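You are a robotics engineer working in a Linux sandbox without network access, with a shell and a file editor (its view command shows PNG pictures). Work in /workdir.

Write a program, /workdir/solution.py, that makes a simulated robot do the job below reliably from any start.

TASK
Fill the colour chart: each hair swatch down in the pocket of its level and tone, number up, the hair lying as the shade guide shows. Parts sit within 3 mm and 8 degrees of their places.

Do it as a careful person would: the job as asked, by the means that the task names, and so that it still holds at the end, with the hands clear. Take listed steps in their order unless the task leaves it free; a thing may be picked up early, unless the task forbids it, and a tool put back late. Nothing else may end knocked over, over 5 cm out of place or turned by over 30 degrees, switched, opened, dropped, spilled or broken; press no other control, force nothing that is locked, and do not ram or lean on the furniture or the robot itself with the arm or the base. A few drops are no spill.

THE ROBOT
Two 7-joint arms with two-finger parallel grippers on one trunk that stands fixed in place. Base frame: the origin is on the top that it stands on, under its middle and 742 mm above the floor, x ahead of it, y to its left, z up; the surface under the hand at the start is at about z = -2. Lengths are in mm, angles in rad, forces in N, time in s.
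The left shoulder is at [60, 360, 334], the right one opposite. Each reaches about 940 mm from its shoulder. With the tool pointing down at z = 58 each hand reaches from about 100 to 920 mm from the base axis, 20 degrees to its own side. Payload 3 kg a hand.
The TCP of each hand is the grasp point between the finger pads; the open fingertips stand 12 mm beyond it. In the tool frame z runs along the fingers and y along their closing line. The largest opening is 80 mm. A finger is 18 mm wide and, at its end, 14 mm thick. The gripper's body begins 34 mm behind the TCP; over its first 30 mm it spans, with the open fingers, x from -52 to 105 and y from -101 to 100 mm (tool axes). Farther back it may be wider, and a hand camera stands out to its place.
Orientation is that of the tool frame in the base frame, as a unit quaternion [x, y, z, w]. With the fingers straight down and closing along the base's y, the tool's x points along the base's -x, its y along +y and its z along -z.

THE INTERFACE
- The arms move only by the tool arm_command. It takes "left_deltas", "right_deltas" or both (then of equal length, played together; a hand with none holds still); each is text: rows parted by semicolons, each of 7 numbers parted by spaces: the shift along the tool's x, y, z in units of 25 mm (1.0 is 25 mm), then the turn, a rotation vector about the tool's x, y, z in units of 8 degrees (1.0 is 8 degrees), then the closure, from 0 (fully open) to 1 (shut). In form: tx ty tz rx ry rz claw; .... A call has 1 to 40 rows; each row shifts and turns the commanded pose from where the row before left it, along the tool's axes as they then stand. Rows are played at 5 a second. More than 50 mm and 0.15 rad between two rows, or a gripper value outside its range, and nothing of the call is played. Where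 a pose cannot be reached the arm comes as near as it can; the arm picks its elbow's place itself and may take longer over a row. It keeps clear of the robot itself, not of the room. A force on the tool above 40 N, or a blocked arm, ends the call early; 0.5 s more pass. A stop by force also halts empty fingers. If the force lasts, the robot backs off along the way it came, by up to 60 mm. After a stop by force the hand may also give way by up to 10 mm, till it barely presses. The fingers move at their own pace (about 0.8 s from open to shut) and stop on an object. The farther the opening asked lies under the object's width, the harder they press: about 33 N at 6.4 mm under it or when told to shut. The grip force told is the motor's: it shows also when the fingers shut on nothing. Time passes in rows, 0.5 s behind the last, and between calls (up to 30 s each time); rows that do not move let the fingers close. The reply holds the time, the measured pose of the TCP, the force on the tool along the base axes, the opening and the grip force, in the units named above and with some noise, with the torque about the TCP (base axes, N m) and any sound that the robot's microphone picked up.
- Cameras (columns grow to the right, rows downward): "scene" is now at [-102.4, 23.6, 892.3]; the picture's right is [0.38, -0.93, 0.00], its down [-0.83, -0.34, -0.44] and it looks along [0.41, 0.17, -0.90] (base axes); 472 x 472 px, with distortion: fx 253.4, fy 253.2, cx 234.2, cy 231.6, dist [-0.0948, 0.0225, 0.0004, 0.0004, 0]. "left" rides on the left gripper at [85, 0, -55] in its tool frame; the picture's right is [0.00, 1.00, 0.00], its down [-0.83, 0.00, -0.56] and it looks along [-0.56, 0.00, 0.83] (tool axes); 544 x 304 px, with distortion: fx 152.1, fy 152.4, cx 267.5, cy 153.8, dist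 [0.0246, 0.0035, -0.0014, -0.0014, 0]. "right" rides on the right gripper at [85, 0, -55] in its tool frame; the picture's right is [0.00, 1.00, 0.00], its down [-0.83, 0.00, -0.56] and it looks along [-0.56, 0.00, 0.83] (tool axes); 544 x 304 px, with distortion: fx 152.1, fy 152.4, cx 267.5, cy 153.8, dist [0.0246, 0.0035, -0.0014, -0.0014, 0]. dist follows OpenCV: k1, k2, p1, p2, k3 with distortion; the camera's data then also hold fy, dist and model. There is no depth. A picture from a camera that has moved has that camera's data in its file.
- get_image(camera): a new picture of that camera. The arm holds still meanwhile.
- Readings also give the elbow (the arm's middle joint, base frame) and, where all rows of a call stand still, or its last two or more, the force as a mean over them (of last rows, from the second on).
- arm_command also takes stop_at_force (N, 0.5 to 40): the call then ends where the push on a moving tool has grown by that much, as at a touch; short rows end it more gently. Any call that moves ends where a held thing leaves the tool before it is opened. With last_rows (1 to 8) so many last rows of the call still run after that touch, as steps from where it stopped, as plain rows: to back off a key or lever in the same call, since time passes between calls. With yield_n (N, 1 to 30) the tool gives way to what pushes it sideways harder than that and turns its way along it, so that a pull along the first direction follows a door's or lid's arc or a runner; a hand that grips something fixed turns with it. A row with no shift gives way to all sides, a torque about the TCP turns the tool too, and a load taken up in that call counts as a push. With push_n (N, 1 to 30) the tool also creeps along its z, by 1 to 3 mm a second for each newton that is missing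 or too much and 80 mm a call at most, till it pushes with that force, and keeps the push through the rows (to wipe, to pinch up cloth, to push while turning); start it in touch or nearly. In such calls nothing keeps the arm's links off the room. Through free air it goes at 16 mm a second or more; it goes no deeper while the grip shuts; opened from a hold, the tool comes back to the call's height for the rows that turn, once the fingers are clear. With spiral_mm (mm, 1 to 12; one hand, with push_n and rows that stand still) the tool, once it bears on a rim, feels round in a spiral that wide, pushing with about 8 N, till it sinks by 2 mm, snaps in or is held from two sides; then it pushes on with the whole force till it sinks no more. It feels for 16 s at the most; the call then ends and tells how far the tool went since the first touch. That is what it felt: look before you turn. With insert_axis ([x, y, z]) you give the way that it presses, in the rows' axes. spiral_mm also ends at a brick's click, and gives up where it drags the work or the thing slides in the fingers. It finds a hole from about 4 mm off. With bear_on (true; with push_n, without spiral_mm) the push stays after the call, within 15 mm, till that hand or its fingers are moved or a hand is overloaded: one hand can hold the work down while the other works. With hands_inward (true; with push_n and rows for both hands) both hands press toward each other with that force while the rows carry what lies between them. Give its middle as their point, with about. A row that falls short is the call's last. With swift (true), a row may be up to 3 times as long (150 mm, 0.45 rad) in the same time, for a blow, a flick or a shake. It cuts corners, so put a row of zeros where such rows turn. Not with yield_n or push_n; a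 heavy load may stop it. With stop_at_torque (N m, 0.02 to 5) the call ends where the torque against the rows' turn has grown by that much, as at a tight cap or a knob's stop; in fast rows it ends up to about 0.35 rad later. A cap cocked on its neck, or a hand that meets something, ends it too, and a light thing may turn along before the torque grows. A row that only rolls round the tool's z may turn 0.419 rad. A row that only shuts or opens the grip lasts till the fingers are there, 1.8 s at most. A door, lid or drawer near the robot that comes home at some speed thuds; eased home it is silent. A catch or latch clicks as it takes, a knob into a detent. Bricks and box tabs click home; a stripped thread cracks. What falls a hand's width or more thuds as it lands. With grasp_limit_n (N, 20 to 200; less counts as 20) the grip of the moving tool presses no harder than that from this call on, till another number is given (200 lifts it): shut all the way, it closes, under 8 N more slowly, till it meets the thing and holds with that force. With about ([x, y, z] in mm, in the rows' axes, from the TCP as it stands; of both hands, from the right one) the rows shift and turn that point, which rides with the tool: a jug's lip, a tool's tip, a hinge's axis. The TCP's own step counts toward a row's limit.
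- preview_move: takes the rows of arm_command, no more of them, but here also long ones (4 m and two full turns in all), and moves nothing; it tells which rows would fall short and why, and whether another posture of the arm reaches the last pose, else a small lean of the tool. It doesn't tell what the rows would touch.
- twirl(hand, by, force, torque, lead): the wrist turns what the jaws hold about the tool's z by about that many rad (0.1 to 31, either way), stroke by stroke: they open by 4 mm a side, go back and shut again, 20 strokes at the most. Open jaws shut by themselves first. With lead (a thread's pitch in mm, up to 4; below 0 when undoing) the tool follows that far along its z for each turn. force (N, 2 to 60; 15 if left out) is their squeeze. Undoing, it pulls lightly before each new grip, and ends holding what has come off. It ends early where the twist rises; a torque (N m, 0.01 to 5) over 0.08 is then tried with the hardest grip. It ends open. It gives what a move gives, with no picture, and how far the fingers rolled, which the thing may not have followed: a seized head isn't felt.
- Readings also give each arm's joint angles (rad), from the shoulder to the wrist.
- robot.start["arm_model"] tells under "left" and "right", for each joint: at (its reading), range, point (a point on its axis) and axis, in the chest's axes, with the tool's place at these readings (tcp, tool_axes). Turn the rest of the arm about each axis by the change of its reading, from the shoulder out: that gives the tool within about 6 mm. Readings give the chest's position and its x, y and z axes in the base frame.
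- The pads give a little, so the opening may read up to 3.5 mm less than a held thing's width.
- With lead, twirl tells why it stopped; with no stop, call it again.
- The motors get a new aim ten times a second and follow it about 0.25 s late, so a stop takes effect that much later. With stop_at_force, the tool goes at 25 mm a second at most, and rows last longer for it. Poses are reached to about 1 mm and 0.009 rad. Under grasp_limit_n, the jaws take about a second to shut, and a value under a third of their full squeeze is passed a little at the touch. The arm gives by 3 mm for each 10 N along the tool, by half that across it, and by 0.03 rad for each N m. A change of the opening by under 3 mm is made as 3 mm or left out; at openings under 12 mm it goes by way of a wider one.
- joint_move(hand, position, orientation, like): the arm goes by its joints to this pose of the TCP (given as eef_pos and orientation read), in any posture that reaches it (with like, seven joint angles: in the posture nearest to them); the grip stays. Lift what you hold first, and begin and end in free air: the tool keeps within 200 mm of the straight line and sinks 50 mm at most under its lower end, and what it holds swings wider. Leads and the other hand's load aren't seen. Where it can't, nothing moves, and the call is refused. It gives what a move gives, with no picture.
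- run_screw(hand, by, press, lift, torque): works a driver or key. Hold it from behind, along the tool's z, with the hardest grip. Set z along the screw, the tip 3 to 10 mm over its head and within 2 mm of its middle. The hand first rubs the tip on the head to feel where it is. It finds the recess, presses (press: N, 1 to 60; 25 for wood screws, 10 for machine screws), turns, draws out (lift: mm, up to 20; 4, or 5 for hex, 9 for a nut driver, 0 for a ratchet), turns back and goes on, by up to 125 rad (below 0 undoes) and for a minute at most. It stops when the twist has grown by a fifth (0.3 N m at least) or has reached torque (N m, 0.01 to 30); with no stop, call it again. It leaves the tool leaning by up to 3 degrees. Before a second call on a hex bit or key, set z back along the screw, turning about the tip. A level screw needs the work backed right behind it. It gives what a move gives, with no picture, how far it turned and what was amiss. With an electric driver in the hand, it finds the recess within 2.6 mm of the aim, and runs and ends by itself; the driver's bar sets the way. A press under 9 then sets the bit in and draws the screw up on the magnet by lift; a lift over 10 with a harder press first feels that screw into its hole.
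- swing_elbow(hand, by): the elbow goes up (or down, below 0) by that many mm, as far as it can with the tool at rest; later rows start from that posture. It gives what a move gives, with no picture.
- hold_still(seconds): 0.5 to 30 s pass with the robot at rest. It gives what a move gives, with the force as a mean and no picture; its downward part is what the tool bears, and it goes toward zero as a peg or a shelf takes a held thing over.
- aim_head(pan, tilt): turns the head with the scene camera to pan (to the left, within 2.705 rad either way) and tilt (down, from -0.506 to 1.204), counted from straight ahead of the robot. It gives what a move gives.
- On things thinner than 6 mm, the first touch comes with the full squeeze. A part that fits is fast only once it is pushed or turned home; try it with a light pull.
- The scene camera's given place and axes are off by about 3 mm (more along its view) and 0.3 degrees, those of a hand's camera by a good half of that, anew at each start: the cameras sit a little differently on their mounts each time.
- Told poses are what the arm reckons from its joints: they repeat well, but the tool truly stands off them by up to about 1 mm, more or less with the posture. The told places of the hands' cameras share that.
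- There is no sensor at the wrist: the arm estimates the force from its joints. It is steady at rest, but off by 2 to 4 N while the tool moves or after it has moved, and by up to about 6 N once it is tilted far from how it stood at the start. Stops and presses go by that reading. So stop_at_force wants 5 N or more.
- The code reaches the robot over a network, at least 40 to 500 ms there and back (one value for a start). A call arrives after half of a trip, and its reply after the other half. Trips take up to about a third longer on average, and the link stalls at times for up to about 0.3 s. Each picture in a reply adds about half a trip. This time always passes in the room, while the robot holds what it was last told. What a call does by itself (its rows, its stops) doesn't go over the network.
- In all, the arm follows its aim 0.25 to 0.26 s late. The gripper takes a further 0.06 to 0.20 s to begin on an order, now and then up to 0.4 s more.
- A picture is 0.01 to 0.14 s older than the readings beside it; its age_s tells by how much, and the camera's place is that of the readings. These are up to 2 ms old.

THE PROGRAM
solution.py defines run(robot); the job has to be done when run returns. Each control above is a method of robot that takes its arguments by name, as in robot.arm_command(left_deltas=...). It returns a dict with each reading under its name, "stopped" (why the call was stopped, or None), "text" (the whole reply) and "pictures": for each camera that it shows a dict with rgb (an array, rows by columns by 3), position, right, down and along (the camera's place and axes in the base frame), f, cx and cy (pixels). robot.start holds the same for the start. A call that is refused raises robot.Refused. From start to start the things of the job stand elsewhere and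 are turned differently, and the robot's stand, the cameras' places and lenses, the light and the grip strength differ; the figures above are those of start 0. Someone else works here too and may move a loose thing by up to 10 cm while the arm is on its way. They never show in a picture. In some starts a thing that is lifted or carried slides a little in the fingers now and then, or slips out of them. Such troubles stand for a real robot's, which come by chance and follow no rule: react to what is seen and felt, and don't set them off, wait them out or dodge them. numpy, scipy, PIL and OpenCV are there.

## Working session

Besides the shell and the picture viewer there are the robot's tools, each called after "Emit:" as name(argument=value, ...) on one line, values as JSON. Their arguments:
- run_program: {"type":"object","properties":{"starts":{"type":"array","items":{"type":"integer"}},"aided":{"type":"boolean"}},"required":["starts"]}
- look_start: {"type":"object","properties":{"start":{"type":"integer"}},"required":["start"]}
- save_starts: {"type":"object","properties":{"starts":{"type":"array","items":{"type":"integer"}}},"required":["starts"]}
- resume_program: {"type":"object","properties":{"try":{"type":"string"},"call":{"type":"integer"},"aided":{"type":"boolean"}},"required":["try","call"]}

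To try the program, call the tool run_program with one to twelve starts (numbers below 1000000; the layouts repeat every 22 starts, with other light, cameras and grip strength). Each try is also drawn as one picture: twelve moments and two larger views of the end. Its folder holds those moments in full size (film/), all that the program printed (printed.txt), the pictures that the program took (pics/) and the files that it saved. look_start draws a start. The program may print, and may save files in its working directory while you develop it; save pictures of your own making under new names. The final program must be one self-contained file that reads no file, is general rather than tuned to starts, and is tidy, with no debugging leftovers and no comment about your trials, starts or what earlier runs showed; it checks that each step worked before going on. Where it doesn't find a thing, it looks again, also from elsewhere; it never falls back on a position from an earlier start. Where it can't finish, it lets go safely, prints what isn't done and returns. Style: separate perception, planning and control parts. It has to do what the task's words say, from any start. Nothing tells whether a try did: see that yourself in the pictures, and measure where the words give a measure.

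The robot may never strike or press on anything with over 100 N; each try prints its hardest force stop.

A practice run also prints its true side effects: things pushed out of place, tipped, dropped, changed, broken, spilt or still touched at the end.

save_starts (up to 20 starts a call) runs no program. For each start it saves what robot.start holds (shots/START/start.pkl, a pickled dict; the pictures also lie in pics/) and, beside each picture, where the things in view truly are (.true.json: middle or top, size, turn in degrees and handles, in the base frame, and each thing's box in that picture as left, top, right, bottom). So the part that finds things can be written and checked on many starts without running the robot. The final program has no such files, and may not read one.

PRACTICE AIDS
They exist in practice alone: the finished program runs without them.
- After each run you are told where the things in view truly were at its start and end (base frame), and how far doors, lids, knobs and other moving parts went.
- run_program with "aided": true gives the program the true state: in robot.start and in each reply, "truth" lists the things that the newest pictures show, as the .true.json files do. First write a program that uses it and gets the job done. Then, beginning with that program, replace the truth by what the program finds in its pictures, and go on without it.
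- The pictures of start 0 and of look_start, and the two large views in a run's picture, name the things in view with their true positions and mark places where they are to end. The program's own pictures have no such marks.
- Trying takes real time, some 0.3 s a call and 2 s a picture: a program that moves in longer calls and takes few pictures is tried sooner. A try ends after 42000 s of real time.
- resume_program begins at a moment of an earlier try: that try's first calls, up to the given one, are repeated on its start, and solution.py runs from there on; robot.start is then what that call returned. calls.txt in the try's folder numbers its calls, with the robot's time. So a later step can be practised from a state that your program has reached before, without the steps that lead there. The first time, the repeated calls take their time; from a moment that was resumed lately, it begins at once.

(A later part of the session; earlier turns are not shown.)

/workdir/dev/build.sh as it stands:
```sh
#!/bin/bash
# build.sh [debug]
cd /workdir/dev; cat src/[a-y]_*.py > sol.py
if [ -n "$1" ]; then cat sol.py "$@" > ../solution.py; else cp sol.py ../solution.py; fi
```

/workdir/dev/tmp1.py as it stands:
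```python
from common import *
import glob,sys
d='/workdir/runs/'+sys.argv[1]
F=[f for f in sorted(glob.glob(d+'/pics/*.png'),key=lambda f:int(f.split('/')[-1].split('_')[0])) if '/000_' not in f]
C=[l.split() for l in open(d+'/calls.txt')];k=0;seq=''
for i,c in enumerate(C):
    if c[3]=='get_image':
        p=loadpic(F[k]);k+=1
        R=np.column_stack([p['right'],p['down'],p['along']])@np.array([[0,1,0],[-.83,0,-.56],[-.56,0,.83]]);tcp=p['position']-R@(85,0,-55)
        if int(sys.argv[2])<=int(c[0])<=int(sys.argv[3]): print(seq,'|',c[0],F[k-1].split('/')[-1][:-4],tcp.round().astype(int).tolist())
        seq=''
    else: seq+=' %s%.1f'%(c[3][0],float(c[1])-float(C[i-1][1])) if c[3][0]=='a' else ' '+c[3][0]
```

View /workdir/runs/029_start2312/film.png

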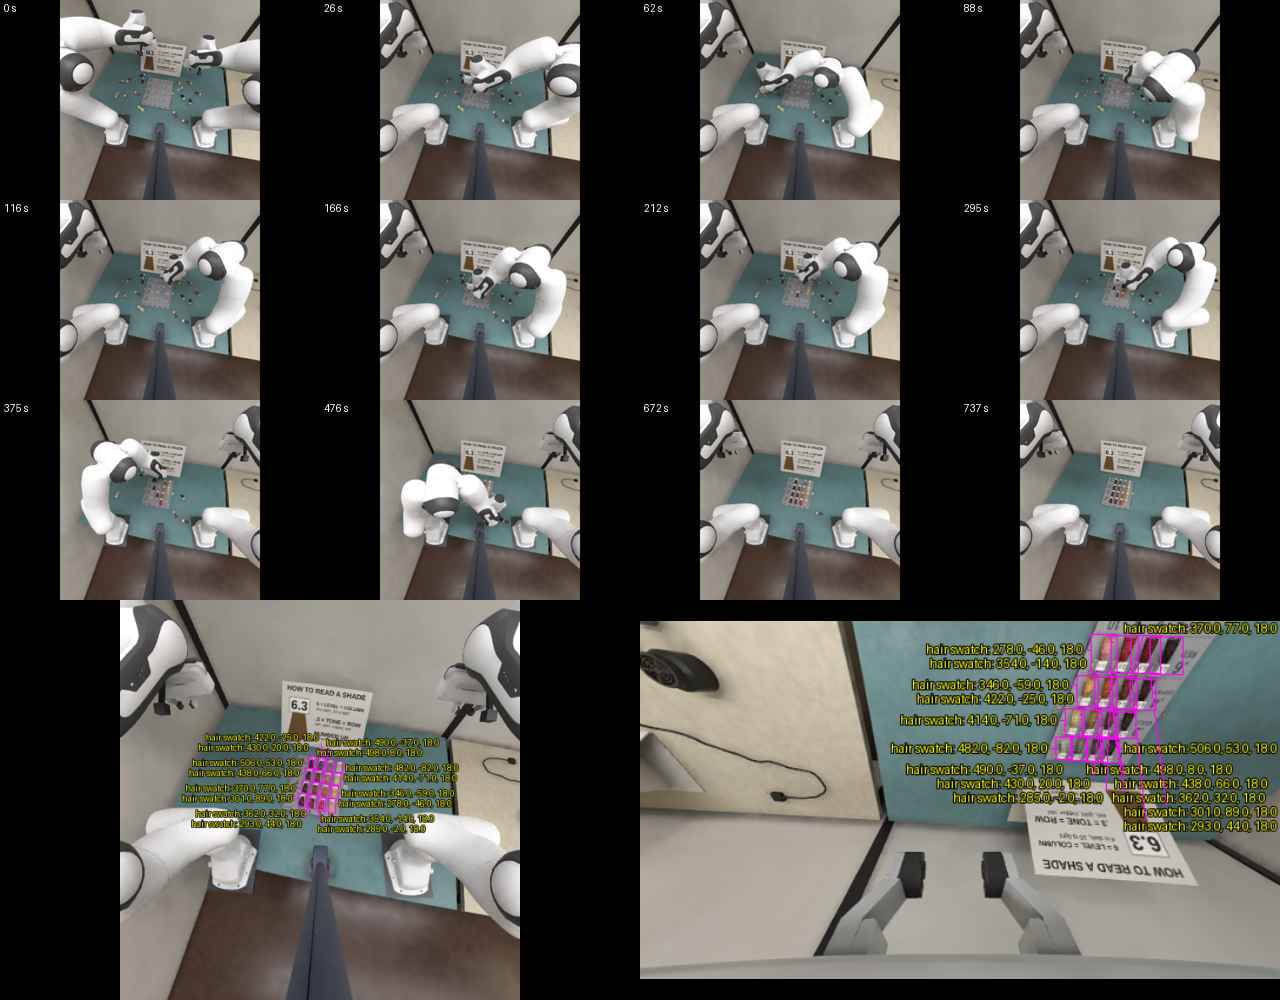

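Emit:
run_program(starts=[2321,2322,2323,2324,2325,2326,2327,2328,2329,2330,2331])

```text
start 2321: the program ran to its end; ended at 916 s after 502 calls; force stops 1, the hardest at 40 N; side effects: none; picture: runs/030_start2321/film.png
truly, at the start (base frame, mm): hair swatch middle [308.0, -287.0, 1.0], turned 91.0 degrees; hair swatch middle [371.0, -430.0, 1.0], turned -38.0 degrees; hair swatch middle [315.0, 124.0, 1.0], turned -55.0 degrees; hair swatch middle [367.0, -345.0, 1.0], turned -18.0 degrees; hair swatch middle [160.0, 210.0, 1.0], turned 113.0 degrees; hair swatch middle [449.0, -330.0, 1.0], turned -30.0 degrees; hair swatch middle [211.0, -265.0, 1.0], turned 9.0 degrees; hair swatch middle [433.0, 108.0, 1.0], turned 48.0 degrees; hair swatch middle [519.0, 123.0, 1.0], turned -35.0 degrees; hair swatch middle [132.0, 106.0, 1.0], turned 8.0 degrees; hair swatch middle [79.0, -108.0, 1.0], turned 131.0 degrees; hair swatch middle [368.0, 224.0, 1.0], turned -164.0 degrees; hair swatch middle [201.0, -183.0, 1.0], turned 21.0 degrees; hair swatch middle [562.0, 202.0, 1.0], turned 99.0 degrees; hair swatch middle [476.0, 213.0, 1.0], turned 165.0 degrees; shade guide middle [611.0, -84.0, 125.0], turned -106.0 degrees
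truly, at the end (base frame, mm): hair swatch middle [439.0, -30.0, 11.0], turned -105.0 degrees; hair swatch middle [427.0, -73.0, 11.0], turned -105.0 degrees; hair swatch middle [415.0, -118.0, 11.0], turned -105.0 degrees; hair swatch middle [404.0, -163.0, 11.0], turned -104.0 degrees; hair swatch middle [372.0, -12.0, 11.0], turned -105.0 degrees; hair swatch middle [361.0, -56.0, 11.0], turned -105.0 degrees; hair swatch middle [349.0, -101.0, 11.0], turned -105.0 degrees; hair swatch middle [337.0, -145.0, 11.0], turned -105.0 degrees; hair swatch middle [305.0, 5.0, 11.0], turned -105.0 degrees; hair swatch middle [294.0, -39.0, 11.0], turned -104.0 degrees; hair swatch middle [282.0, -84.0, 11.0], turned -104.0 degrees; hair swatch middle [270.0, -128.0, 11.0], turned -105.0 degrees; hair swatch middle [239.0, 23.0, 11.0], turned -105.0 degrees; hair swatch middle [226.0, -22.0, 11.0], turned -105.0 degrees; hair swatch middle [215.0, -66.0, 11.0], turned -105.0 degrees; hair swatch middle [204.0, -111.0, 11.0], turned -105.0 degrees
All swatches are in their pockets.

start 2322: the program ran to its end; ended at 756 s after 421 calls; force stops 0; side effects: none; picture: runs/030_start2322/film.png
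truly, at the start (base frame, mm): hair swatch middle [302.0, 21.0, 8.0], turned -76.0 degrees; hair swatch middle [268.0, -58.0, 8.0], turned 21.0 degrees; hair swatch middle [263.0, -162.0, 8.0], turned 147.0 degrees; hair swatch middle [398.0, 522.0, 8.0], turned 160.0 degrees; hair swatch middle [456.0, -60.0, 8.0], turned -51.0 degrees; hair swatch middle [341.0, -204.0, 8.0], turned 8.0 degrees; hair swatch middle [559.0, 553.0, 8.0], turned 57.0 degrees; hair swatch middle [494.0, 506.0, 8.0], turned -157.0 degrees; hair swatch middle [341.0, 406.0, 8.0], turned -79.0 degrees; hair swatch middle [389.0, -30.0, 8.0], turned -166.0 degrees; hair swatch middle [507.0, -126.0, 8.0], turned 13.0 degrees; hair swatch middle [443.0, 451.0, 8.0], turned -166.0 degrees; hair swatch middle [478.0, 37.0, 8.0], turned 89.0 degrees; hair swatch middle [268.0, 456.0, 8.0], turned -176.0 degrees; shade guide middle [679.0, 239.0, 132.0], turned -84.0 degrees
truly, at the end (base frame, mm): hair swatch middle [451.0, 272.0, 18.0], turned -85.0 degrees; hair swatch middle [457.0, 226.0, 18.0], turned -84.0 degrees; hair swatch middle [462.0, 180.0, 18.0], turned -84.0 degrees; hair swatch middle [466.0, 135.0, 18.0], turned -85.0 degrees; hair swatch middle [383.0, 264.0, 18.0], turned -84.0 degrees; hair swatch middle [387.0, 219.0, 18.0], turned -84.0 degrees; hair swatch middle [393.0, 173.0, 18.0], turned -84.0 degrees; hair swatch middle [398.0, 128.0, 18.0], turned -84.0 degrees; hair swatch middle [314.0, 258.0, 18.0], turned -84.0 degrees; hair swatch middle [319.0, 211.0, 18.0], turned -84.0 degrees; hair swatch middle [324.0, 166.0, 18.0], turned -84.0 degrees; hair swatch middle [328.0, 121.0, 18.0], turned -84.0 degrees; hair swatch middle [246.0, 251.0, 18.0],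 turned -85.0 degrees; hair swatch middle [251.0, 204.0, 18.0], turned -84.0 degrees; hair swatch middle [256.0, 160.0, 18.0], turned -84.0 degrees; hair swatch middle [260.0, 113.0, 18.0], turned -84.0 degrees
Setback: there is no clear way.
All swatches are in their pockets.

start 2323: the program ran to its end; ended at 874 s after 495 calls; force stops 1, the hardest at 40 N; side effects: none; picture: runs/030_start2323/film.png
truly, at the start (base frame, mm): hair swatch middle [200.0, -316.0, 7.0], turned -119.0 degrees; hair swatch middle [611.0, -324.0, 7.0], turned -122.0 degrees; hair swatch middle [212.0, 129.0, 7.0], turned 44.0 degrees; hair swatch middle [353.0, -358.0, 7.0], turned 167.0 degrees; hair swatch middle [136.0, 110.0, 7.0], turned -76.0 degrees; hair swatch middle [167.0, -205.0, 7.0], turned -146.0 degrees; hair swatch middle [323.0, -285.0, 7.0], turned -132.0 degrees; hair swatch middle [50.0, 209.0, 7.0], turned -73.0 degrees; hair swatch middle [259.0, 68.0, 7.0], turned -79.0 degrees; hair swatch middle [144.0, -118.0, 7.0], turned -56.0 degrees; hair swatch middle [473.0, -289.0, 7.0], turned -162.0 degrees; hair swatch middle [188.0, 224.0, 7.0], turned 90.0 degrees; hair swatch middle [465.0, -410.0, 7.0], turned -55.0 degrees; hair swatch middle [366.0, 184.0, 7.0], turned -87.0 degrees; hair swatch middle [404.0, -273.0, 7.0], turned -146.0 degrees; hair swatch middle [394.0, 302.0, 7.0], turned 43.0 degrees
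truly, at the end (base frame, mm): hair swatch middle [462.0, -7.0, 17.0], turned -77.0 degrees; hair swatch middle [473.0, -52.0, 17.0], turned -77.0 degrees; hair swatch middle [484.0, -97.0, 17.0], turned -76.0 degrees; hair swatch middle [493.0, -142.0, 17.0], turned -78.0 degrees; hair swatch middle [395.0, -23.0, 17.0], turned -77.0 degrees; hair swatch middle [405.0, -68.0, 17.0], turned -77.0 degrees; hair swatch middle [416.0, -113.0, 17.0], turned -77.0 degrees; hair swatch middle [427.0, -157.0, 17.0], turned -77.0 degrees; hair swatch middle [328.0, -38.0, 17.0], turned -77.0 degrees; hair swatch middle [339.0, -83.0, 17.0], turned -77.0 degrees; hair swatch middle [348.0, -128.0, 17.0], turned -78.0 degrees; hair swatch middle [359.0, -174.0, 17.0], turned -76.0 degrees; hair swatch middle [261.0, -54.0, 17.0], turned -77.0 degrees; hair swatch middle [271.0, -98.0, 17.0], turned -77.0 degrees; hair swatch middle [281.0, -143.0, 17.0], turned -77.0 degrees; hair swatch middle [291.0, -188.0, 17.0], turned -77.0 degrees
All swatches are in their pockets.

start 2324: the program ran to its end; ended at 1221 s after 587 calls; force stops 0; side effects: none; picture: runs/030_start2324/film.png
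truly, at the start (base frame, mm): hair swatch middle [448.0, 6.0, 0.0], turned -8.0 degrees; hair swatch middle [92.0, 112.0, 0.0], turned -126.0 degrees; hair swatch middle [590.0, 307.0, 0.0], turned -173.0 degrees; hair swatch middle [154.0, -90.0, 0.0], turned 58.0 degrees; hair swatch middle [35.0, -90.0, 0.0], turned 114.0 degrees; hair swatch middle [272.0, -55.0, 0.0], turned 95.0 degrees; hair swatch middle [501.0, 81.0, 0.0], turned 127.0 degrees; hair swatch middle [512.0, 350.0, 0.0], turned -71.0 degrees; hair swatch middle [305.0, 384.0, 0.0], turned 121.0 degrees; hair swatch middle [382.0, -111.0, 0.0], turned -104.0 degrees; hair swatch middle [344.0, 509.0, 0.0], turned 78.0 degrees; hair swatch middle [328.0, -180.0, 0.0], turned 156.0 degrees; hair swatch middle [393.0, 362.0, 0.0], turned -129.0 degrees; hair swatch middle [229.0, -256.0, 0.0], turned -111.0 degrees; hair swatch middle [526.0, 550.0, 0.0], turned -60.0 degrees; shade guide middle [631.0, 36.0, 123.0], turned -124.0 degrees
truly, at the end (base frame, mm): hair swatch middle [461.0, 136.0, 10.0], turned -124.0 degrees; hair swatch middle [436.0, 99.0, 10.0], turned -123.0 degrees; hair swatch middle [410.0, 61.0, 10.0], turned -123.0 degrees; hair swatch middle [384.0, 22.0, 10.0], turned -124.0 degrees; hair swatch middle [403.0, 175.0, 10.0], turned -123.0 degrees; hair swatch middle [378.0, 136.0, 10.0], turned -124.0 degrees; hair swatch middle [352.0, 98.0, 10.0], turned -124.0 degrees; hair swatch middle [327.0, 60.0, 10.0], turned -124.0 degrees; hair swatch middle [346.0, 213.0, 10.0], turned -124.0 degrees; hair swatch middle [320.0, 175.0, 10.0], turned -123.0 degrees; hair swatch middle [295.0, 136.0, 10.0], turned -123.0 degrees; hair swatch middle [270.0, 98.0, 10.0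], turned -124.0 degrees; hair swatch middle [288.0, 251.0, 10.0], turned -123.0 degrees; hair swatch middle [263.0, 213.0, 10.0], turned -124.0 degrees; hair swatch middle [237.0, 174.0, 10.0], turned -124.0 degrees; hair swatch middle [212.0, 136.0, 10.0], turned -124.0 degrees
All swatches are in their pockets.

start 2325: the program ran to its end; ended at 1082 s after 562 calls; force stops 1, the hardest at 40 N; side effects: none; picture: runs/030_start2325/film.png
truly, at the start (base frame, mm): hair swatch middle [521.0, -285.0, 7.0], turned -18.0 degrees; hair swatch middle [55.0, -160.0, 7.0], turned 124.0 degrees; hair swatch middle [323.0, 271.0, 7.0], turned -104.0 degrees; hair swatch middle [259.0, -387.0, 7.0], turned 20.0 degrees; hair swatch middle [473.0, 231.0, 7.0], turned 71.0 degrees; hair swatch middle [435.0, -320.0, 7.0], turned -74.0 degrees; hair swatch middle [277.0, -289.0, 7.0], turned -150.0 degrees; hair swatch middle [534.0, 54.0, 7.0], turned 20.0 degrees; hair swatch middle [189.0, 365.0, 7.0], turned 112.0 degrees; hair swatch middle [342.0, 372.0, 7.0], turned 68.0 degrees; hair swatch middle [448.0, -195.0, 7.0], turned -144.0 degrees; hair swatch middle [107.0, 105.0, 7.0], turned -172.0 degrees; hair swatch middle [369.0, -202.0, 7.0], turned 68.0 degrees; hair swatch middle [541.0, -54.0, 7.0], turned -2.0 degrees; hair swatch middle [158.0, -168.0, 7.0], turned -12.0 degrees; hair swatch middle [127.0, -88.0, 7.0], turned 153.0 degrees
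truly, at the end (base frame, mm): hair swatch middle [468.0, 28.0, 17.0], turned -90.0 degrees; hair swatch middle [468.0, -18.0, 17.0], turned -91.0 degrees; hair swatch middle [468.0, -65.0, 17.0], turned -90.0 degrees; hair swatch middle [467.0, -111.0, 17.0], turned -89.0 degrees; hair swatch middle [399.0, 27.0, 17.0], turned -90.0 degrees; hair swatch middle [399.0, -18.0, 17.0], turned -91.0 degrees; hair swatch middle [399.0, -65.0, 17.0], turned -90.0 degrees; hair swatch middle [398.0, -111.0, 17.0], turned -90.0 degrees; hair swatch middle [330.0, 28.0, 17.0], turned -90.0 degrees; hair swatch middle [330.0, -18.0, 17.0], turned -90.0 degrees; hair swatch middle [330.0, -65.0, 17.0], turned -90.0 degrees; hair swatch middle [329.0, -110.0, 17.0], turned -91.0 degrees; hair swatch middle [261.0, 28.0, 17.0], turned -90.0 degrees; hair swatch middle [261.0, -18.0, 17.0], turned -90.0 degrees; hair swatch middle [260.0, -64.0, 17.0], turned -90.0 degrees; hair swatch middle [260.0, -110.0, 17.0], turned -90.0 degrees
Setback: the fingers missed swatch 6.6.
All swatches are in their pockets.

start 2326: the program ran to its end; ended at 890 s after 451 calls; force stops 1, the hardest at 40 N; side effects: none; picture: runs/030_start2326/film.png
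truly, at the start (base frame, mm): hair swatch middle [500.0, -89.0, 2.0], turned 141.0 degrees; hair swatch middle [397.0, -135.0, 2.0], turned 60.0 degrees; hair swatch middle [301.0, 398.0, 2.0], turned -140.0 degrees; hair swatch middle [189.0, -283.0, 2.0], turned -96.0 degrees; hair swatch middle [415.0, 508.0, 2.0], turned -169.0 degrees; hair swatch middle [208.0, -183.0, 2.0], turned 53.0 degrees; hair swatch middle [465.0, -200.0, 2.0], turned 88.0 degrees; hair swatch middle [557.0, 274.0, 2.0], turned 71.0 degrees; hair swatch middle [370.0, 391.0, 2.0], turned 9.0 degrees; hair swatch middle [146.0, 239.0, 2.0], turned 162.0 degrees; hair swatch middle [325.0, -346.0, 2.0], turned 20.0 degrees; hair swatch middle [311.0, -90.0, 2.0], turned 114.0 degrees; hair swatch middle [470.0, 274.0, 2.0], turned 4.0 degrees; hair swatch middle [167.0, -13.0, 2.0], turned -36.0 degrees; hair swatch middle [371.0, 292.0, 2.0], turned -78.0 degrees; shade guide middle [700.0, 65.0, 126.0], turned -94.0 degrees
truly, at the end (base frame, mm): hair swatch middle [488.0, 130.0, 12.0], turned -95.0 degrees; hair swatch middle [484.0, 84.0, 12.0], turned -94.0 degrees; hair swatch middle [481.0, 38.0, 12.0], turned -94.0 degrees; hair swatch middle [477.0, -8.0, 12.0], turned -94.0 degrees; hair swatch middle [418.0, 135.0, 12.0], turned -94.0 degrees; hair swatch middle [416.0, 89.0, 12.0], turned -94.0 degrees; hair swatch middle [411.0, 43.0, 12.0], turned -94.0 degrees; hair swatch middle [408.0, -3.0, 12.0], turned -94.0 degrees; hair swatch middle [350.0, 141.0, 12.0], turned -95.0 degrees; hair swatch middle [346.0, 95.0, 12.0], turned -94.0 degrees; hair swatch middle [343.0, 49.0, 12.0], turned -94.0 degrees; hair swatch middle [340.0, 3.0, 12.0], turned -95.0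 degrees; hair swatch middle [281.0, 145.0, 12.0], turned -94.0 degrees; hair swatch middle [278.0, 99.0, 12.0], turned -94.0 degrees; hair swatch middle [274.0, 54.0, 12.0], turned -95.0 degrees; hair swatch middle [271.0, 8.0, 12.0], turned -94.0 degrees
Setback: the arm was stopped on its way.
Setback: swatch 4.4 has slipped.
Setback: the arm was stopped on its way.
All swatches are in their pockets.

start 2327: the program ran to its end; ended at 759 s after 441 calls; force stops 0; side effects: none; picture: runs/030_start2327/film.png
truly, at the start (base frame, mm): hair swatch middle [353.0, -209.0, 0.0], turned -172.0 degrees; hair swatch middle [382.0, -314.0, 0.0], turned 5.0 degrees; hair swatch middle [347.0, 173.0, 0.0], turned 97.0 degrees; hair swatch middle [492.0, -6.0, 0.0], turned -167.0 degrees; hair swatch middle [373.0, 369.0, 0.0], turned 156.0 degrees; hair swatch middle [225.0, -322.0, 0.0], turned 116.0 degrees; hair swatch middle [461.0, -218.0, 0.0], turned 105.0 degrees; hair swatch middle [94.0, -137.0, 0.0], turned -107.0 degrees; hair swatch middle [476.0, 169.0, 0.0], turned -83.0 degrees; hair swatch middle [312.0, 249.0, 0.0], turned 142.0 degrees; hair swatch middle [392.0, -452.0, 0.0], turned -16.0 degrees; hair swatch middle [398.0, 265.0, 0.0], turned 122.0 degrees; hair swatch middle [254.0, -250.0, 0.0], turned -3.0 degrees; hair swatch middle [482.0, 279.0, 0.0], turned -6.0 degrees; hair swatch middle [331.0, -407.0, 0.0], turned -17.0 degrees; hair swatch middle [128.0, 222.0, 0.0], turned -61.0 degrees
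truly, at the end (base frame, mm): hair swatch middle [420.0, 16.0, 10.0], turned -89.0 degrees; hair swatch middle [420.0, -30.0, 10.0], turned -89.0 degrees; hair swatch middle [421.0, -76.0, 10.0], turned -89.0 degrees; hair swatch middle [422.0, -122.0, 10.0], turned -89.0 degrees; hair swatch middle [350.0, 15.0, 10.0], turned -89.0 degrees; hair swatch middle [352.0, -31.0, 10.0], turned -89.0 degrees; hair swatch middle [352.0, -77.0, 10.0], turned -89.0 degrees; hair swatch middle [353.0, -123.0, 10.0], turned -90.0 degrees; hair swatch middle [281.0, 14.0, 10.0], turned -89.0 degrees; hair swatch middle [282.0, -32.0, 10.0], turned -89.0 degrees; hair swatch middle [283.0, -78.0, 10.0], turned -89.0 degrees; hair swatch middle [284.0, -124.0, 10.0], turned -89.0 degrees; hair swatch middle [212.0, 13.0, 10.0], turned -90.0 degrees; hair swatch middle [213.0, -34.0, 10.0], turned -89.0 degrees; hair swatch middle [215.0, -80.0, 10.0], turned -89.0 degrees; hair swatch middle [215.0, -126.0, 10.0], turned -89.0 degrees
Setback: the arm was stopped on its way.
All swatches are in their pockets.

start 2328: the program ran to its end; ended at 955 s after 497 calls; force stops 0; side effects: none; picture: runs/030_start2328/film.png
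truly, at the start (base frame, mm): hair swatch middle [556.0, -135.0, 1.0], turned -90.0 degrees; hair swatch middle [151.0, -52.0, 1.0], turned -12.0 degrees; hair swatch middle [617.0, 443.0, 1.0], turned 96.0 degrees; hair swatch middle [413.0, -261.0, 1.0], turned 159.0 degrees; hair swatch middle [247.0, -62.0, 1.0], turned 166.0 degrees; hair swatch middle [344.0, -190.0, 1.0], turned 64.0 degrees; hair swatch middle [411.0, 435.0, 1.0], turned 173.0 degrees; hair swatch middle [515.0, 325.0, 1.0], turned -169.0 degrees; hair swatch middle [485.0, 533.0, 1.0], turned -2.0 degrees; hair swatch middle [542.0, -20.0, 1.0], turned 115.0 degrees; hair swatch middle [307.0, 322.0, 1.0], turned 80.0 degrees; hair swatch middle [350.0, -85.0, 1.0], turned -112.0 degrees; hair swatch middle [232.0, 401.0, 1.0], turned 102.0 degrees; hair swatch middle [227.0, -154.0, 1.0], turned 52.0 degrees; hair swatch middle [443.0, 301.0, 1.0], turned -75.0 degrees; shade guide middle [699.0, 148.0, 124.0], turned -90.0 degrees
truly, at the end (base frame, mm): hair swatch middle [476.0, 173.0, 11.0], turned -89.0 degrees; hair swatch middle [477.0, 128.0, 11.0], turned -89.0 degrees; hair swatch middle [478.0, 81.0, 11.0], turned -89.0 degrees; hair swatch middle [478.0, 36.0, 11.0], turned -89.0 degrees; hair swatch middle [407.0, 172.0, 11.0], turned -89.0 degrees; hair swatch middle [408.0, 127.0, 11.0], turned -89.0 degrees; hair swatch middle [409.0, 81.0, 11.0], turned -89.0 degrees; hair swatch middle [409.0, 34.0, 11.0], turned -89.0 degrees; hair swatch middle [338.0, 172.0, 11.0], turned -90.0 degrees; hair swatch middle [339.0, 125.0, 11.0], turned -88.0 degrees; hair swatch middle [340.0, 79.0, 11.0], turned -88.0 degrees; hair swatch middle [340.0, 33.0, 11.0], turned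 -89.0 degrees; hair swatch middle [269.0, 170.0, 11.0], turned -88.0 degrees; hair swatch middle [270.0, 124.0, 11.0], turned -89.0 degrees; hair swatch middle [271.0, 78.0, 11.0], turned -89.0 degrees; hair swatch middle [271.0, 32.0, 11.0], turned -89.0 degrees
All swatches are in their pockets.

start 2329: the program ran to its end; ended at 991 s after 546 calls; force stops 1, the hardest at 40 N; side effects: none; picture: runs/030_start2329/film.png
truly, at the start (base frame, mm): hair swatch middle [333.0, -97.0, 1.0], turned -10.0 degrees; hair swatch middle [116.0, -162.0, 1.0], turned 139.0 degrees; hair swatch middle [246.0, 475.0, 1.0], turned 170.0 degrees; hair swatch middle [231.0, -178.0, 1.0], turned -7.0 degrees; hair swatch middle [199.0, 275.0, 1.0], turned -42.0 degrees; hair swatch middle [431.0, -231.0, 1.0], turned 154.0 degrees; hair swatch middle [465.0, -147.0, 1.0], turned 177.0 degrees; hair swatch middle [499.0, 444.0, 1.0], turned 136.0 degrees; hair swatch middle [519.0, 264.0, 1.0], turned 26.0 degrees; hair swatch middle [413.0, 484.0, 1.0], turned -10.0 degrees; hair swatch middle [322.0, -251.0, 1.0], turned -45.0 degrees; hair swatch middle [334.0, 413.0, 1.0], turned 117.0 degrees; hair swatch middle [120.0, 74.0, 1.0], turned 163.0 degrees; hair swatch middle [167.0, 190.0, 1.0], turned -63.0 degrees; hair swatch middle [182.0, -286.0, 1.0], turned 52.0 degrees; hair swatch middle [563.0, 169.0, 1.0], turned -172.0 degrees
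truly, at the end (base frame, mm): hair swatch middle [496.0, 95.0, 11.0], turned -105.0 degrees; hair swatch middle [484.0, 50.0, 11.0], turned -105.0 degrees; hair swatch middle [471.0, 5.0, 11.0], turned -105.0 degrees; hair swatch middle [460.0, -39.0, 11.0], turned -105.0 degrees; hair swatch middle [428.0, 112.0, 11.0], turned -105.0 degrees; hair swatch middle [417.0, 68.0, 11.0], turned -105.0 degrees; hair swatch middle [405.0, 24.0, 11.0], turned -105.0 degrees; hair swatch middle [393.0, -21.0, 11.0], turned -104.0 degrees; hair swatch middle [362.0, 130.0, 11.0], turned -105.0 degrees; hair swatch middle [350.0, 85.0, 11.0], turned -105.0 degrees; hair swatch middle [338.0, 40.0, 11.0], turned -105.0 degrees; hair swatch middle [327.0, -4.0, 11.0], turned -105.0 degrees; hair swatch middle [295.0, 147.0, 11.0], turned -105.0 degrees; hair swatch middle [283.0, 103.0, 11.0], turned -105.0 degrees; hair swatch middle [271.0, 58.0, 11.0], turned -105.0 degrees; hair swatch middle [260.0, 14.0, 11.0], turned -105.0 degrees
Setback: there is no clear way.
All swatches are in their pockets.

start 2330: the program ran to its end; ended at 846 s after 469 calls; force stops 0; side effects: none; picture: runs/030_start2330/film.png
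truly, at the start (base frame, mm): hair swatch middle [543.0, -55.0, 8.0], turned -143.0 degrees; hair swatch middle [469.0, -275.0, 8.0], turned 66.0 degrees; hair swatch middle [120.0, 206.0, 8.0], turned -71.0 degrees; hair swatch middle [215.0, -272.0, 8.0], turned 110.0 degrees; hair swatch middle [274.0, 102.0, 8.0], turned -20.0 degrees; hair swatch middle [407.0, -417.0, 8.0], turned 83.0 degrees; hair swatch middle [547.0, -501.0, 8.0], turned 163.0 degrees; hair swatch middle [436.0, 164.0, 8.0], turned -175.0 degrees; hair swatch middle [267.0, 279.0, 8.0], turned 78.0 degrees; hair swatch middle [201.0, 205.0, 8.0], turned 127.0 degrees; hair swatch middle [420.0, -342.0, 8.0], turned 97.0 degrees; hair swatch middle [150.0, 31.0, 8.0], turned -63.0 degrees; hair swatch middle [366.0, -484.0, 8.0], turned -81.0 degrees; hair swatch middle [416.0, 288.0, 8.0], turned 118.0 degrees; hair swatch middle [564.0, -262.0, 8.0], turned 107.0 degrees; hair swatch middle [488.0, 96.0, 8.0], turned 81.0 degrees
truly, at the end (base frame, mm): hair swatch middle [472.0, -21.0, 18.0], turned -80.0 degrees; hair swatch middle [479.0, -67.0, 18.0], turned -80.0 degrees; hair swatch middle [488.0, -112.0, 18.0], turned -80.0 degrees; hair swatch middle [496.0, -157.0, 18.0], turned -80.0 degrees; hair swatch middle [404.0, -34.0, 18.0], turned -80.0 degrees; hair swatch middle [411.0, -79.0, 18.0], turned -80.0 degrees; hair swatch middle [420.0, -124.0, 18.0], turned -80.0 degrees; hair swatch middle [428.0, -170.0, 18.0], turned -80.0 degrees; hair swatch middle [336.0, -45.0, 18.0], turned -80.0 degrees; hair swatch middle [343.0, -90.0, 18.0], turned -80.0 degrees; hair swatch middle [352.0, -137.0, 18.0], turned -80.0 degrees; hair swatch middle [360.0, -182.0, 18.0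], turned -80.0 degrees; hair swatch middle [267.0, -58.0, 18.0], turned -80.0 degrees; hair swatch middle [276.0, -103.0, 18.0], turned -80.0 degrees; hair swatch middle [283.0, -148.0, 18.0], turned -79.0 degrees; hair swatch middle [291.0, -193.0, 18.0], turned -80.0 degrees
All swatches are in their pockets.

start 2331: the program ran to its end; ended at 916 s after 603 calls; force stops 3, the hardest at 52 N; side effects: none; picture: runs/030_start2331/film.png
truly, at the start (base frame, mm): hair swatch middle [230.0, -222.0, 3.0], turned -147.0 degrees; hair swatch middle [342.0, -266.0, 3.0], turned 12.0 degrees; hair swatch middle [264.0, 273.0, 3.0], turned 75.0 degrees; hair swatch middle [436.0, -282.0, 3.0], turned 112.0 degrees; hair swatch middle [362.0, 355.0, 3.0], turned 51.0 degrees; hair swatch middle [322.0, -195.0, 3.0], turned 142.0 degrees; hair swatch middle [457.0, -405.0, 3.0], turned -80.0 degrees; hair swatch middle [345.0, 181.0, 3.0], turned -143.0 degrees; hair swatch middle [221.0, 193.0, 3.0], turned -163.0 degrees; hair swatch middle [517.0, 159.0, 3.0], turned -107.0 degrees; hair swatch middle [534.0, -366.0, 3.0], turned -20.0 degrees; hair swatch middle [128.0, 256.0, 3.0], turned -69.0 degrees; hair swatch middle [365.0, -372.0, 3.0], turned 66.0 degrees; hair swatch middle [385.0, 267.0, 3.0], turned -119.0 degrees; hair swatch middle [398.0, -196.0, 3.0], turned -51.0 degrees; hair swatch middle [116.0, 37.0, 3.0], turned -114.0 degrees
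truly, at the end (base frame, mm): hair swatch middle [474.0, 46.0, 13.0], turned -79.0 degrees; hair swatch middle [483.0, 1.0, 13.0], turned -79.0 degrees; hair swatch middle [492.0, -44.0, 13.0], turned -79.0 degrees; hair swatch middle [501.0, -89.0, 13.0], turned -79.0 degrees; hair swatch middle [406.0, 33.0, 13.0], turned -79.0 degrees; hair swatch middle [416.0, -12.0, 13.0], turned -79.0 degrees; hair swatch middle [424.0, -58.0, 13.0], turned -79.0 degrees; hair swatch middle [433.0, -103.0, 13.0], turned -79.0 degrees; hair swatch middle [339.0, 20.0, 13.0], turned -79.0 degrees; hair swatch middle [348.0, -26.0, 13.0], turned -78.0 degrees; hair swatch middle [356.0, -70.0, 13.0], turned -79.0 degrees; hair swatch middle [365.0, -116.0, 13.0], turned -79.0 degrees; hair swatch middle [271.0, 6.0, 13.0], turned -78.0 degrees; hair swatch middle [280.0, -38.0, 13.0], turned -79.0 degrees; hair swatch middle [289.0, -84.0, 13.0], turned -79.0 degrees; hair swatch middle [297.0, -129.0, 13.0], turned -79.0 degrees
Setback: the arm was stopped on its way.
Setback: the finger missed swatch 10.4.
All swatches are in their pockets.
```

```bash
cd /workdir; md5sum solution.py runs/030_start2331/solution.py; cat runs/029_*/printed.txt runs/030_*/printed.txt | sed 's/[0-9]\+\.[0-9]/N/' | sort | uniq -c; cd dev; python3 tmp1.py 030_start2331 0 700 | awk -F'|' '{n=gsub(/ a/," a",$1); if (n>=2) print $0}' | sed 's/_left/L/; s/_right/R/; s/ a/ /g; s/, /,/g; s/  */ /g' | tail -42
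```

```text
1f81558288599d29b4b688e645687d68  solution.py
1f81558288599d29b4b688e645687d68  runs/030_start2331/solution.py
     22 All swatches are in their pockets.
      2 Setback: swatch N has slipped.
      2 Setback: swatch N isn't where it was thought to be.
      9 Setback: the arm was stopped on its way.
      1 Setback: the finger missed swatch N.
      1 Setback: the fingers missed swatch N.
      4 Setback: there is no clear way.
 p 3.6 p 3.4 17 020R [337,-30,176]
 p 3.4 j p 3.7 105 126L [531,79,99]
 p 7.3 j p 5.4 173 203R [720,-278,63]
 p 8.6 0.8 180 211R [755,-297,88]
 p 2.2 3.4 1.1 1.1 p 0.8 1.1 p 1.3 206 239R [510,24,94]
 3.9 1.2 1.4 p 3.0 254 290R [300,-36,57]
 2.5 0.8 1.9 1.4 1.2 260 297R [299,-35,54]
 3.9 1.1 1.4 p 3.2 272 310R [377,-66,56]
 2.5 0.8 1.9 1.4 1.2 278 316R [376,-67,53]
 3.9 1.0 1.4 p 3.3 290 329R [445,-54,58]
 2.5 0.8 0.7 0.8 1.9 1.9 1.2 298 337R [443,-54,54]
 4.1 1.2 2.1 p 5.0 310 350R [425,37,58]
 2.5 2.0 0.9 1.2 315 355R [425,37,54]
 3.9 1.0 1.4 p 6.4 327 368R [520,-86,56]
 2.5 0.8 0.7 0.8 1.9 6.5 1.0 1.1 336 378R [520,-84,56]
 4.0 0.9 1.4 p 1.7 348 390R [307,-80,56]
 2.5 1.9 1.0 1.2 353 395R [308,-81,56]
 3.9 1.2 1.3 j j j p 3.2 368 411R [454,-99,57]
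 2.4 0.8 0.7 0.8 2.4 1.5 1.1 376 419R [453,-100,56]
 4.0 1.1 1.4 p 3.4 388 432R [359,23,56]
 2.5 0.8 0.7 0.8 1.9 1.9 1.2 396 440R [358,23,53]
 4.1 1.1 1.4 p 5.8 405 450R [511,-40,56]
 2.5 1.8 6.9 0.9 1.2 411 456R [510,-39,57]
 j j p 3.9 j j p 6.3 420 466L [282,-304,58]
 3.8 1.0 1.3 p 3.6 429 475L [493,48,57]
 2.5 2.2 1.0 1.2 434 480L [493,49,57]
 4.0 1.0 1.3 p 5.0 448 495L [436,-9,56]
 2.4 0.8 0.8 0.7 1.9 7.9 1.0 1.1 457 504L [435,-8,57]
 p 6.2 j j j 3.0 464 512L [323,-170,57]
 3.9 0.9 1.4 j p 6.8 j j j 2.3 478 526L [503,4,56]
 2.4 0.8 0.7 0.8 2.0 7.4 1.0 1.1 487 536L [503,5,57]
 3.6 1.0 1.3 p 7.2 499 548L [291,8,56]
 2.5 0.8 0.7 0.8 1.6 5.9 1.4 1.2 508 558L [290,9,58]
 4.0 1.2 1.4 p 2.3 520 570L [319,-127,59]
 2.2 0.8 0.8 0.7 1.8 1.9 1.1 528 578L [318,-125,57]
 4.5 1.0 1.4 p 2.1 537 587L [366,-24,57]
 2.7 0.8 2.2 0.9 1.2 543 594L [366,-23,58]
 j j j p 2.5 j j 2.1 j j p 7.6 556 607R [98,222,65]
 2.6 1.0 p 6.1 561 613R [216,224,56]
 3.6 5.8 1.3 571 623R [161,139,60]
 3.9 1.1 1.5 p 3.4 586 638R [383,-112,57]
 2.4 2.0 1.4 1.3 591 643R [383,-111,53]
```

View /workdir/runs/030_start2331/film.png

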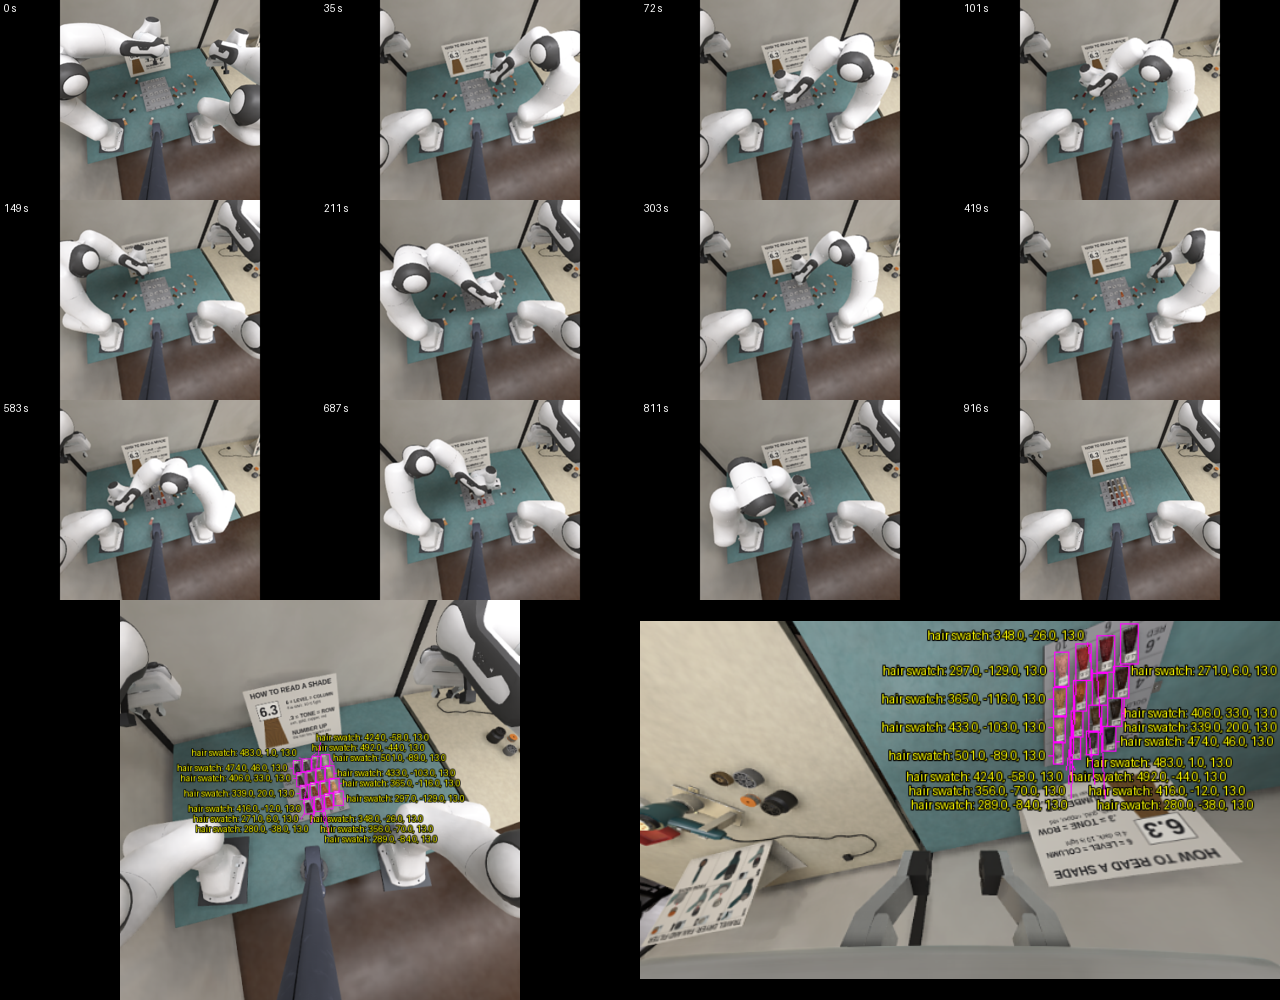

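```bash
cd /workdir/dev; python3 tmp1.py 030_start2331 85 254 | sed 's/_left/L/; s/_right/R/; s/ a/ /g; s/, /,/g; s/  */ /g' | paste - - ; sed -n '178,180p;195,206p' ../runs/030_start2331/calls.txt | tr '\n' ';'
```

```text
 p 1.2 | 87 104R [450,99,99]	 p 2.5 | 90 108R [507,135,98]
 p 3.3 | 93 112R [502,26,99]	 p 2.0 | 96 115R [292,121,100]
 p 6.1 | 99 119R [238,-555,132]	 p 3.4 j p 3.7 | 105 126L [531,79,99]
 p 4.1 | 108 129L [555,6,99]	 p 2.2 | 111 133L [356,121,98]
 j j j j j p 4.2 | 119 142L [369,20,101]	 p 2.4 | 122 145L [570,-115,173]
 p 2.8 | 125 148L [208,-9,98]	 p 3.4 | 128 152L [154,-3,98]
 p 4.1 | 131 155L [167,-104,100]	 p 1.9 | 134 159L [366,12,101]
 p 2.1 | 137 162L [518,151,174]	 p 2.3 | 140 166L [280,4,98]
 p 3.6 | 143 169L [204,-28,98]	 p 4.2 | 146 173L [239,-89,100]
 p 2.3 | 149 176L [397,69,101]	 p 5.1 | 152 179L [261,23,173]
 p 2.0 | 155 183L [442,-72,98]	 p 2.4 | 158 186L [474,-131,100]
 p 3.4 | 161 189L [524,-35,99]	 p 2.3 | 164 193L [307,-70,101]
 p 4.7 | 167 196L [656,-166,147]	 p 7.3 j p 5.4 | 173 203R [720,-278,63]
 p 2.0 | 176 206R [662,-246,88]	 p 8.6 0.8 | 180 211R [755,-297,88]
 p 3.7 | 183 214R [661,-207,87]	 p 3.2 | 186 217R [481,63,98]
 p 2.4 | 189 221R [480,131,98]	 p 4.1 | 192 224R [522,107,98]
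 p 2.2 | 195 227R [427,-103,101]	 p 2.2 3.4 1.1 1.1 p 0.8 1.1 p 1.3 | 206 239R [510,24,94]
 p 2.4 | 209 242R [513,91,96]	 p 3.4 | 212 245R [422,35,98]
 p 2.7 | 215 249R [608,-100,100]	 p 1.7 | 218 252R [544,16,184]
 p 1.8 | 221 255R [445,-127,79]	 p 1.3 | 224 258R [449,-233,78]
 p 1.4 | 227 261R [508,-345,79]	 p 3.3 | 230 265R [289,-212,56]
 p 2.6 | 233 268R [191,62,78]	 p 2.2 | 236 271R [300,310,78]
 p 1.9 | 239 274R [281,207,79]	 p 1.7 | 242 278R [457,291,78]
 p 2.4 | 245 281R [469,220,57]	 p 1.9 | 248 284R [403,256,56]
 3.9 1.2 1.4 p 3.0 | 254 290R [300,-36,57]	
178 270.2 s arm_command;179 271.0 s arm_command;180 271.0 s get_image;195 294.9 s get_image;196 297.6 s preview_move;197 299.8 s arm_command;198 303.2 s arm_command;199 304.3 s arm_command;200 305.4 s arm_command;201 305.6 s preview_move;202 306.4 s arm_command;203 307.5 s arm_command;204 308.4 s preview_move;205 309.7 s arm_command;206 309.8 s get_image;
```

```bash
cd /workdir/dev; cat > ../solution.py <<'E'
def run(robot):
    print([l for l in robot.start["text"].split("\n") if l.startswith("right_") or "stop" in l or "reach" in l])
    robot.get_image(camera="right")
    robot.get_image(camera="scene")
E
```

```text
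(no output)
```

Emit:
resume_program(try="030_start2331", call=200)

```text
start 2331: the program ran to its end; ended at 306 s after 2 calls; force stops 1, the hardest at 45 N; side effects: none; picture: runs/031_start2331/film.png
truly, at the start (base frame, mm): hair swatch middle [230.0, -222.0, 3.0], turned -147.0 degrees; hair swatch middle [342.0, -266.0, 3.0], turned 12.0 degrees; hair swatch middle [264.0, 273.0, 3.0], turned 75.0 degrees; hair swatch middle [436.0, -282.0, 3.0], turned 112.0 degrees; hair swatch middle [362.0, 355.0, 3.0], turned 51.0 degrees; hair swatch middle [322.0, -195.0, 3.0], turned 142.0 degrees; hair swatch middle [457.0, -405.0, 3.0], turned -80.0 degrees; hair swatch middle [345.0, 181.0, 3.0], turned -143.0 degrees; hair swatch middle [221.0, 193.0, 3.0], turned -163.0 degrees; hair swatch middle [517.0, 159.0, 3.0], turned -107.0 degrees; hair swatch middle [534.0, -366.0, 3.0], turned -20.0 degrees; hair swatch middle [128.0, 256.0, 3.0], turned -69.0 degrees; hair swatch middle [365.0, -372.0, 3.0], turned 66.0 degrees; hair swatch middle [385.0, 267.0, 3.0], turned -119.0 degrees; hair swatch middle [398.0, -196.0, 3.0], turned -51.0 degrees; hair swatch middle [116.0, 37.0, 3.0], turned -114.0 degrees
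truly, at the end (base frame, mm): hair swatch middle [230.0, -222.0, 3.0], turned -147.0 degrees; hair swatch middle [342.0, -266.0, 3.0], turned 12.0 degrees; hair swatch middle [264.0, 273.0, 3.0], turned 75.0 degrees; hair swatch middle [436.0, -282.0, 3.0], turned 112.0 degrees; hair swatch middle [362.0, 355.0, 3.0], turned 51.0 degrees; hair swatch middle [322.0, -195.0, 3.0], turned 142.0 degrees; hair swatch middle [457.0, -405.0, 3.0], turned -80.0 degrees; hair swatch middle [345.0, 181.0, 3.0], turned -143.0 degrees; hair swatch middle [221.0, 193.0, 3.0], turned -163.0 degrees; hair swatch middle [517.0, 159.0, 3.0], turned -107.0 degrees; hair swatch middle [534.0, -366.0, 3.0], turned -20.0 degrees; hair swatch middle [128.0, 256.0, 3.0], turned -69.0 degrees; hair swatch middle [365.0, -372.0, 3.0], turned 66.0 degrees; hair swatch middle [385.0, 267.0, 3.0], turned -119.0 degrees; hair swatch middle [398.0, -196.0, 3.0], turned -51.0 degrees; hair swatch middle [116.0, 37.0, 3.0], turned -114.0 degrees
['right_eef_pos: [511.6, -40.6, 19.6]', 'right_orientation: [0.789, -0.614, -0.004, 0.002]', 'right_ft_force: [0.4, 1.5, -1.0]', 'right_wrist_torque: [-0.22, 0.18, -0.22]', 'right_gripper_width: 24.0', 'right_gripper_force: 28.3', 'right_joint angles: [0.234, 0.63, 0.339, 2.143, -0.461, 0.442, -0.887]', 'right_elbow: [296.2, -276.2, 543.0]', 'stops so far: 1, the hardest at 45 N', 'stopped in row 3 (right hand): the force on the tool passed its limit at 45 N (the readings are from after the stop); the commanded pose is now the measured one']
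```

```bash
cd /workdir/dev; ./build.sh; python3 -c "
from PIL import Image
import glob
fs=sorted(glob.glob('/workdir/runs/031_start2331/pics/*right.png'))
d='/workdir/runs/030_start2331/pics/'
ims=[Image.open(f) for f in (fs[-1],d+'239_right.png',d+'252_right.png',d+'020_right.png')]
c=Image.new('RGB',(1088,608))
for i,m in enumerate(ims): c.paste(m,(544*(i%2),304*(i//2)))
c.save('/workdir/tmp/x.png')
"; python3 tmp1.py 030_start2331 0 85 | sed 's/_left/L/; s/_right/R/; s/.*|//; s/, /,/g' | tr '\n' ' '
```

```text
 8 009L [368,391,495]  11 013L [332,-29,179]  12 014R [369,-390,495]  17 020R [337,-30,176]  20 024_scene [-96,-5,790]  21 025L [368,391,495]  22 026R [368,-391,495]  25 029R [461,-193,78]  28 033R [423,-256,57]  31 037R [591,-364,78]  34 040R [279,-197,56]  37 044R [174,46,79]  40 048R [284,199,80]  43 051R [405,187,79]  46 055R [529,164,79]  49 058R [428,308,79]  52 062R [150,25,173]  55 065R [304,71,98]  58 069R [362,106,99]  61 073R [357,-2,99]  64 076R [157,114,98]  67 080R [443,-86,174]  70 084R [353,109,99]  75 090R [361,161,98]  78 094R [280,162,99]  81 097R [395,-36,98]  84 101R [418,140,173] 
```

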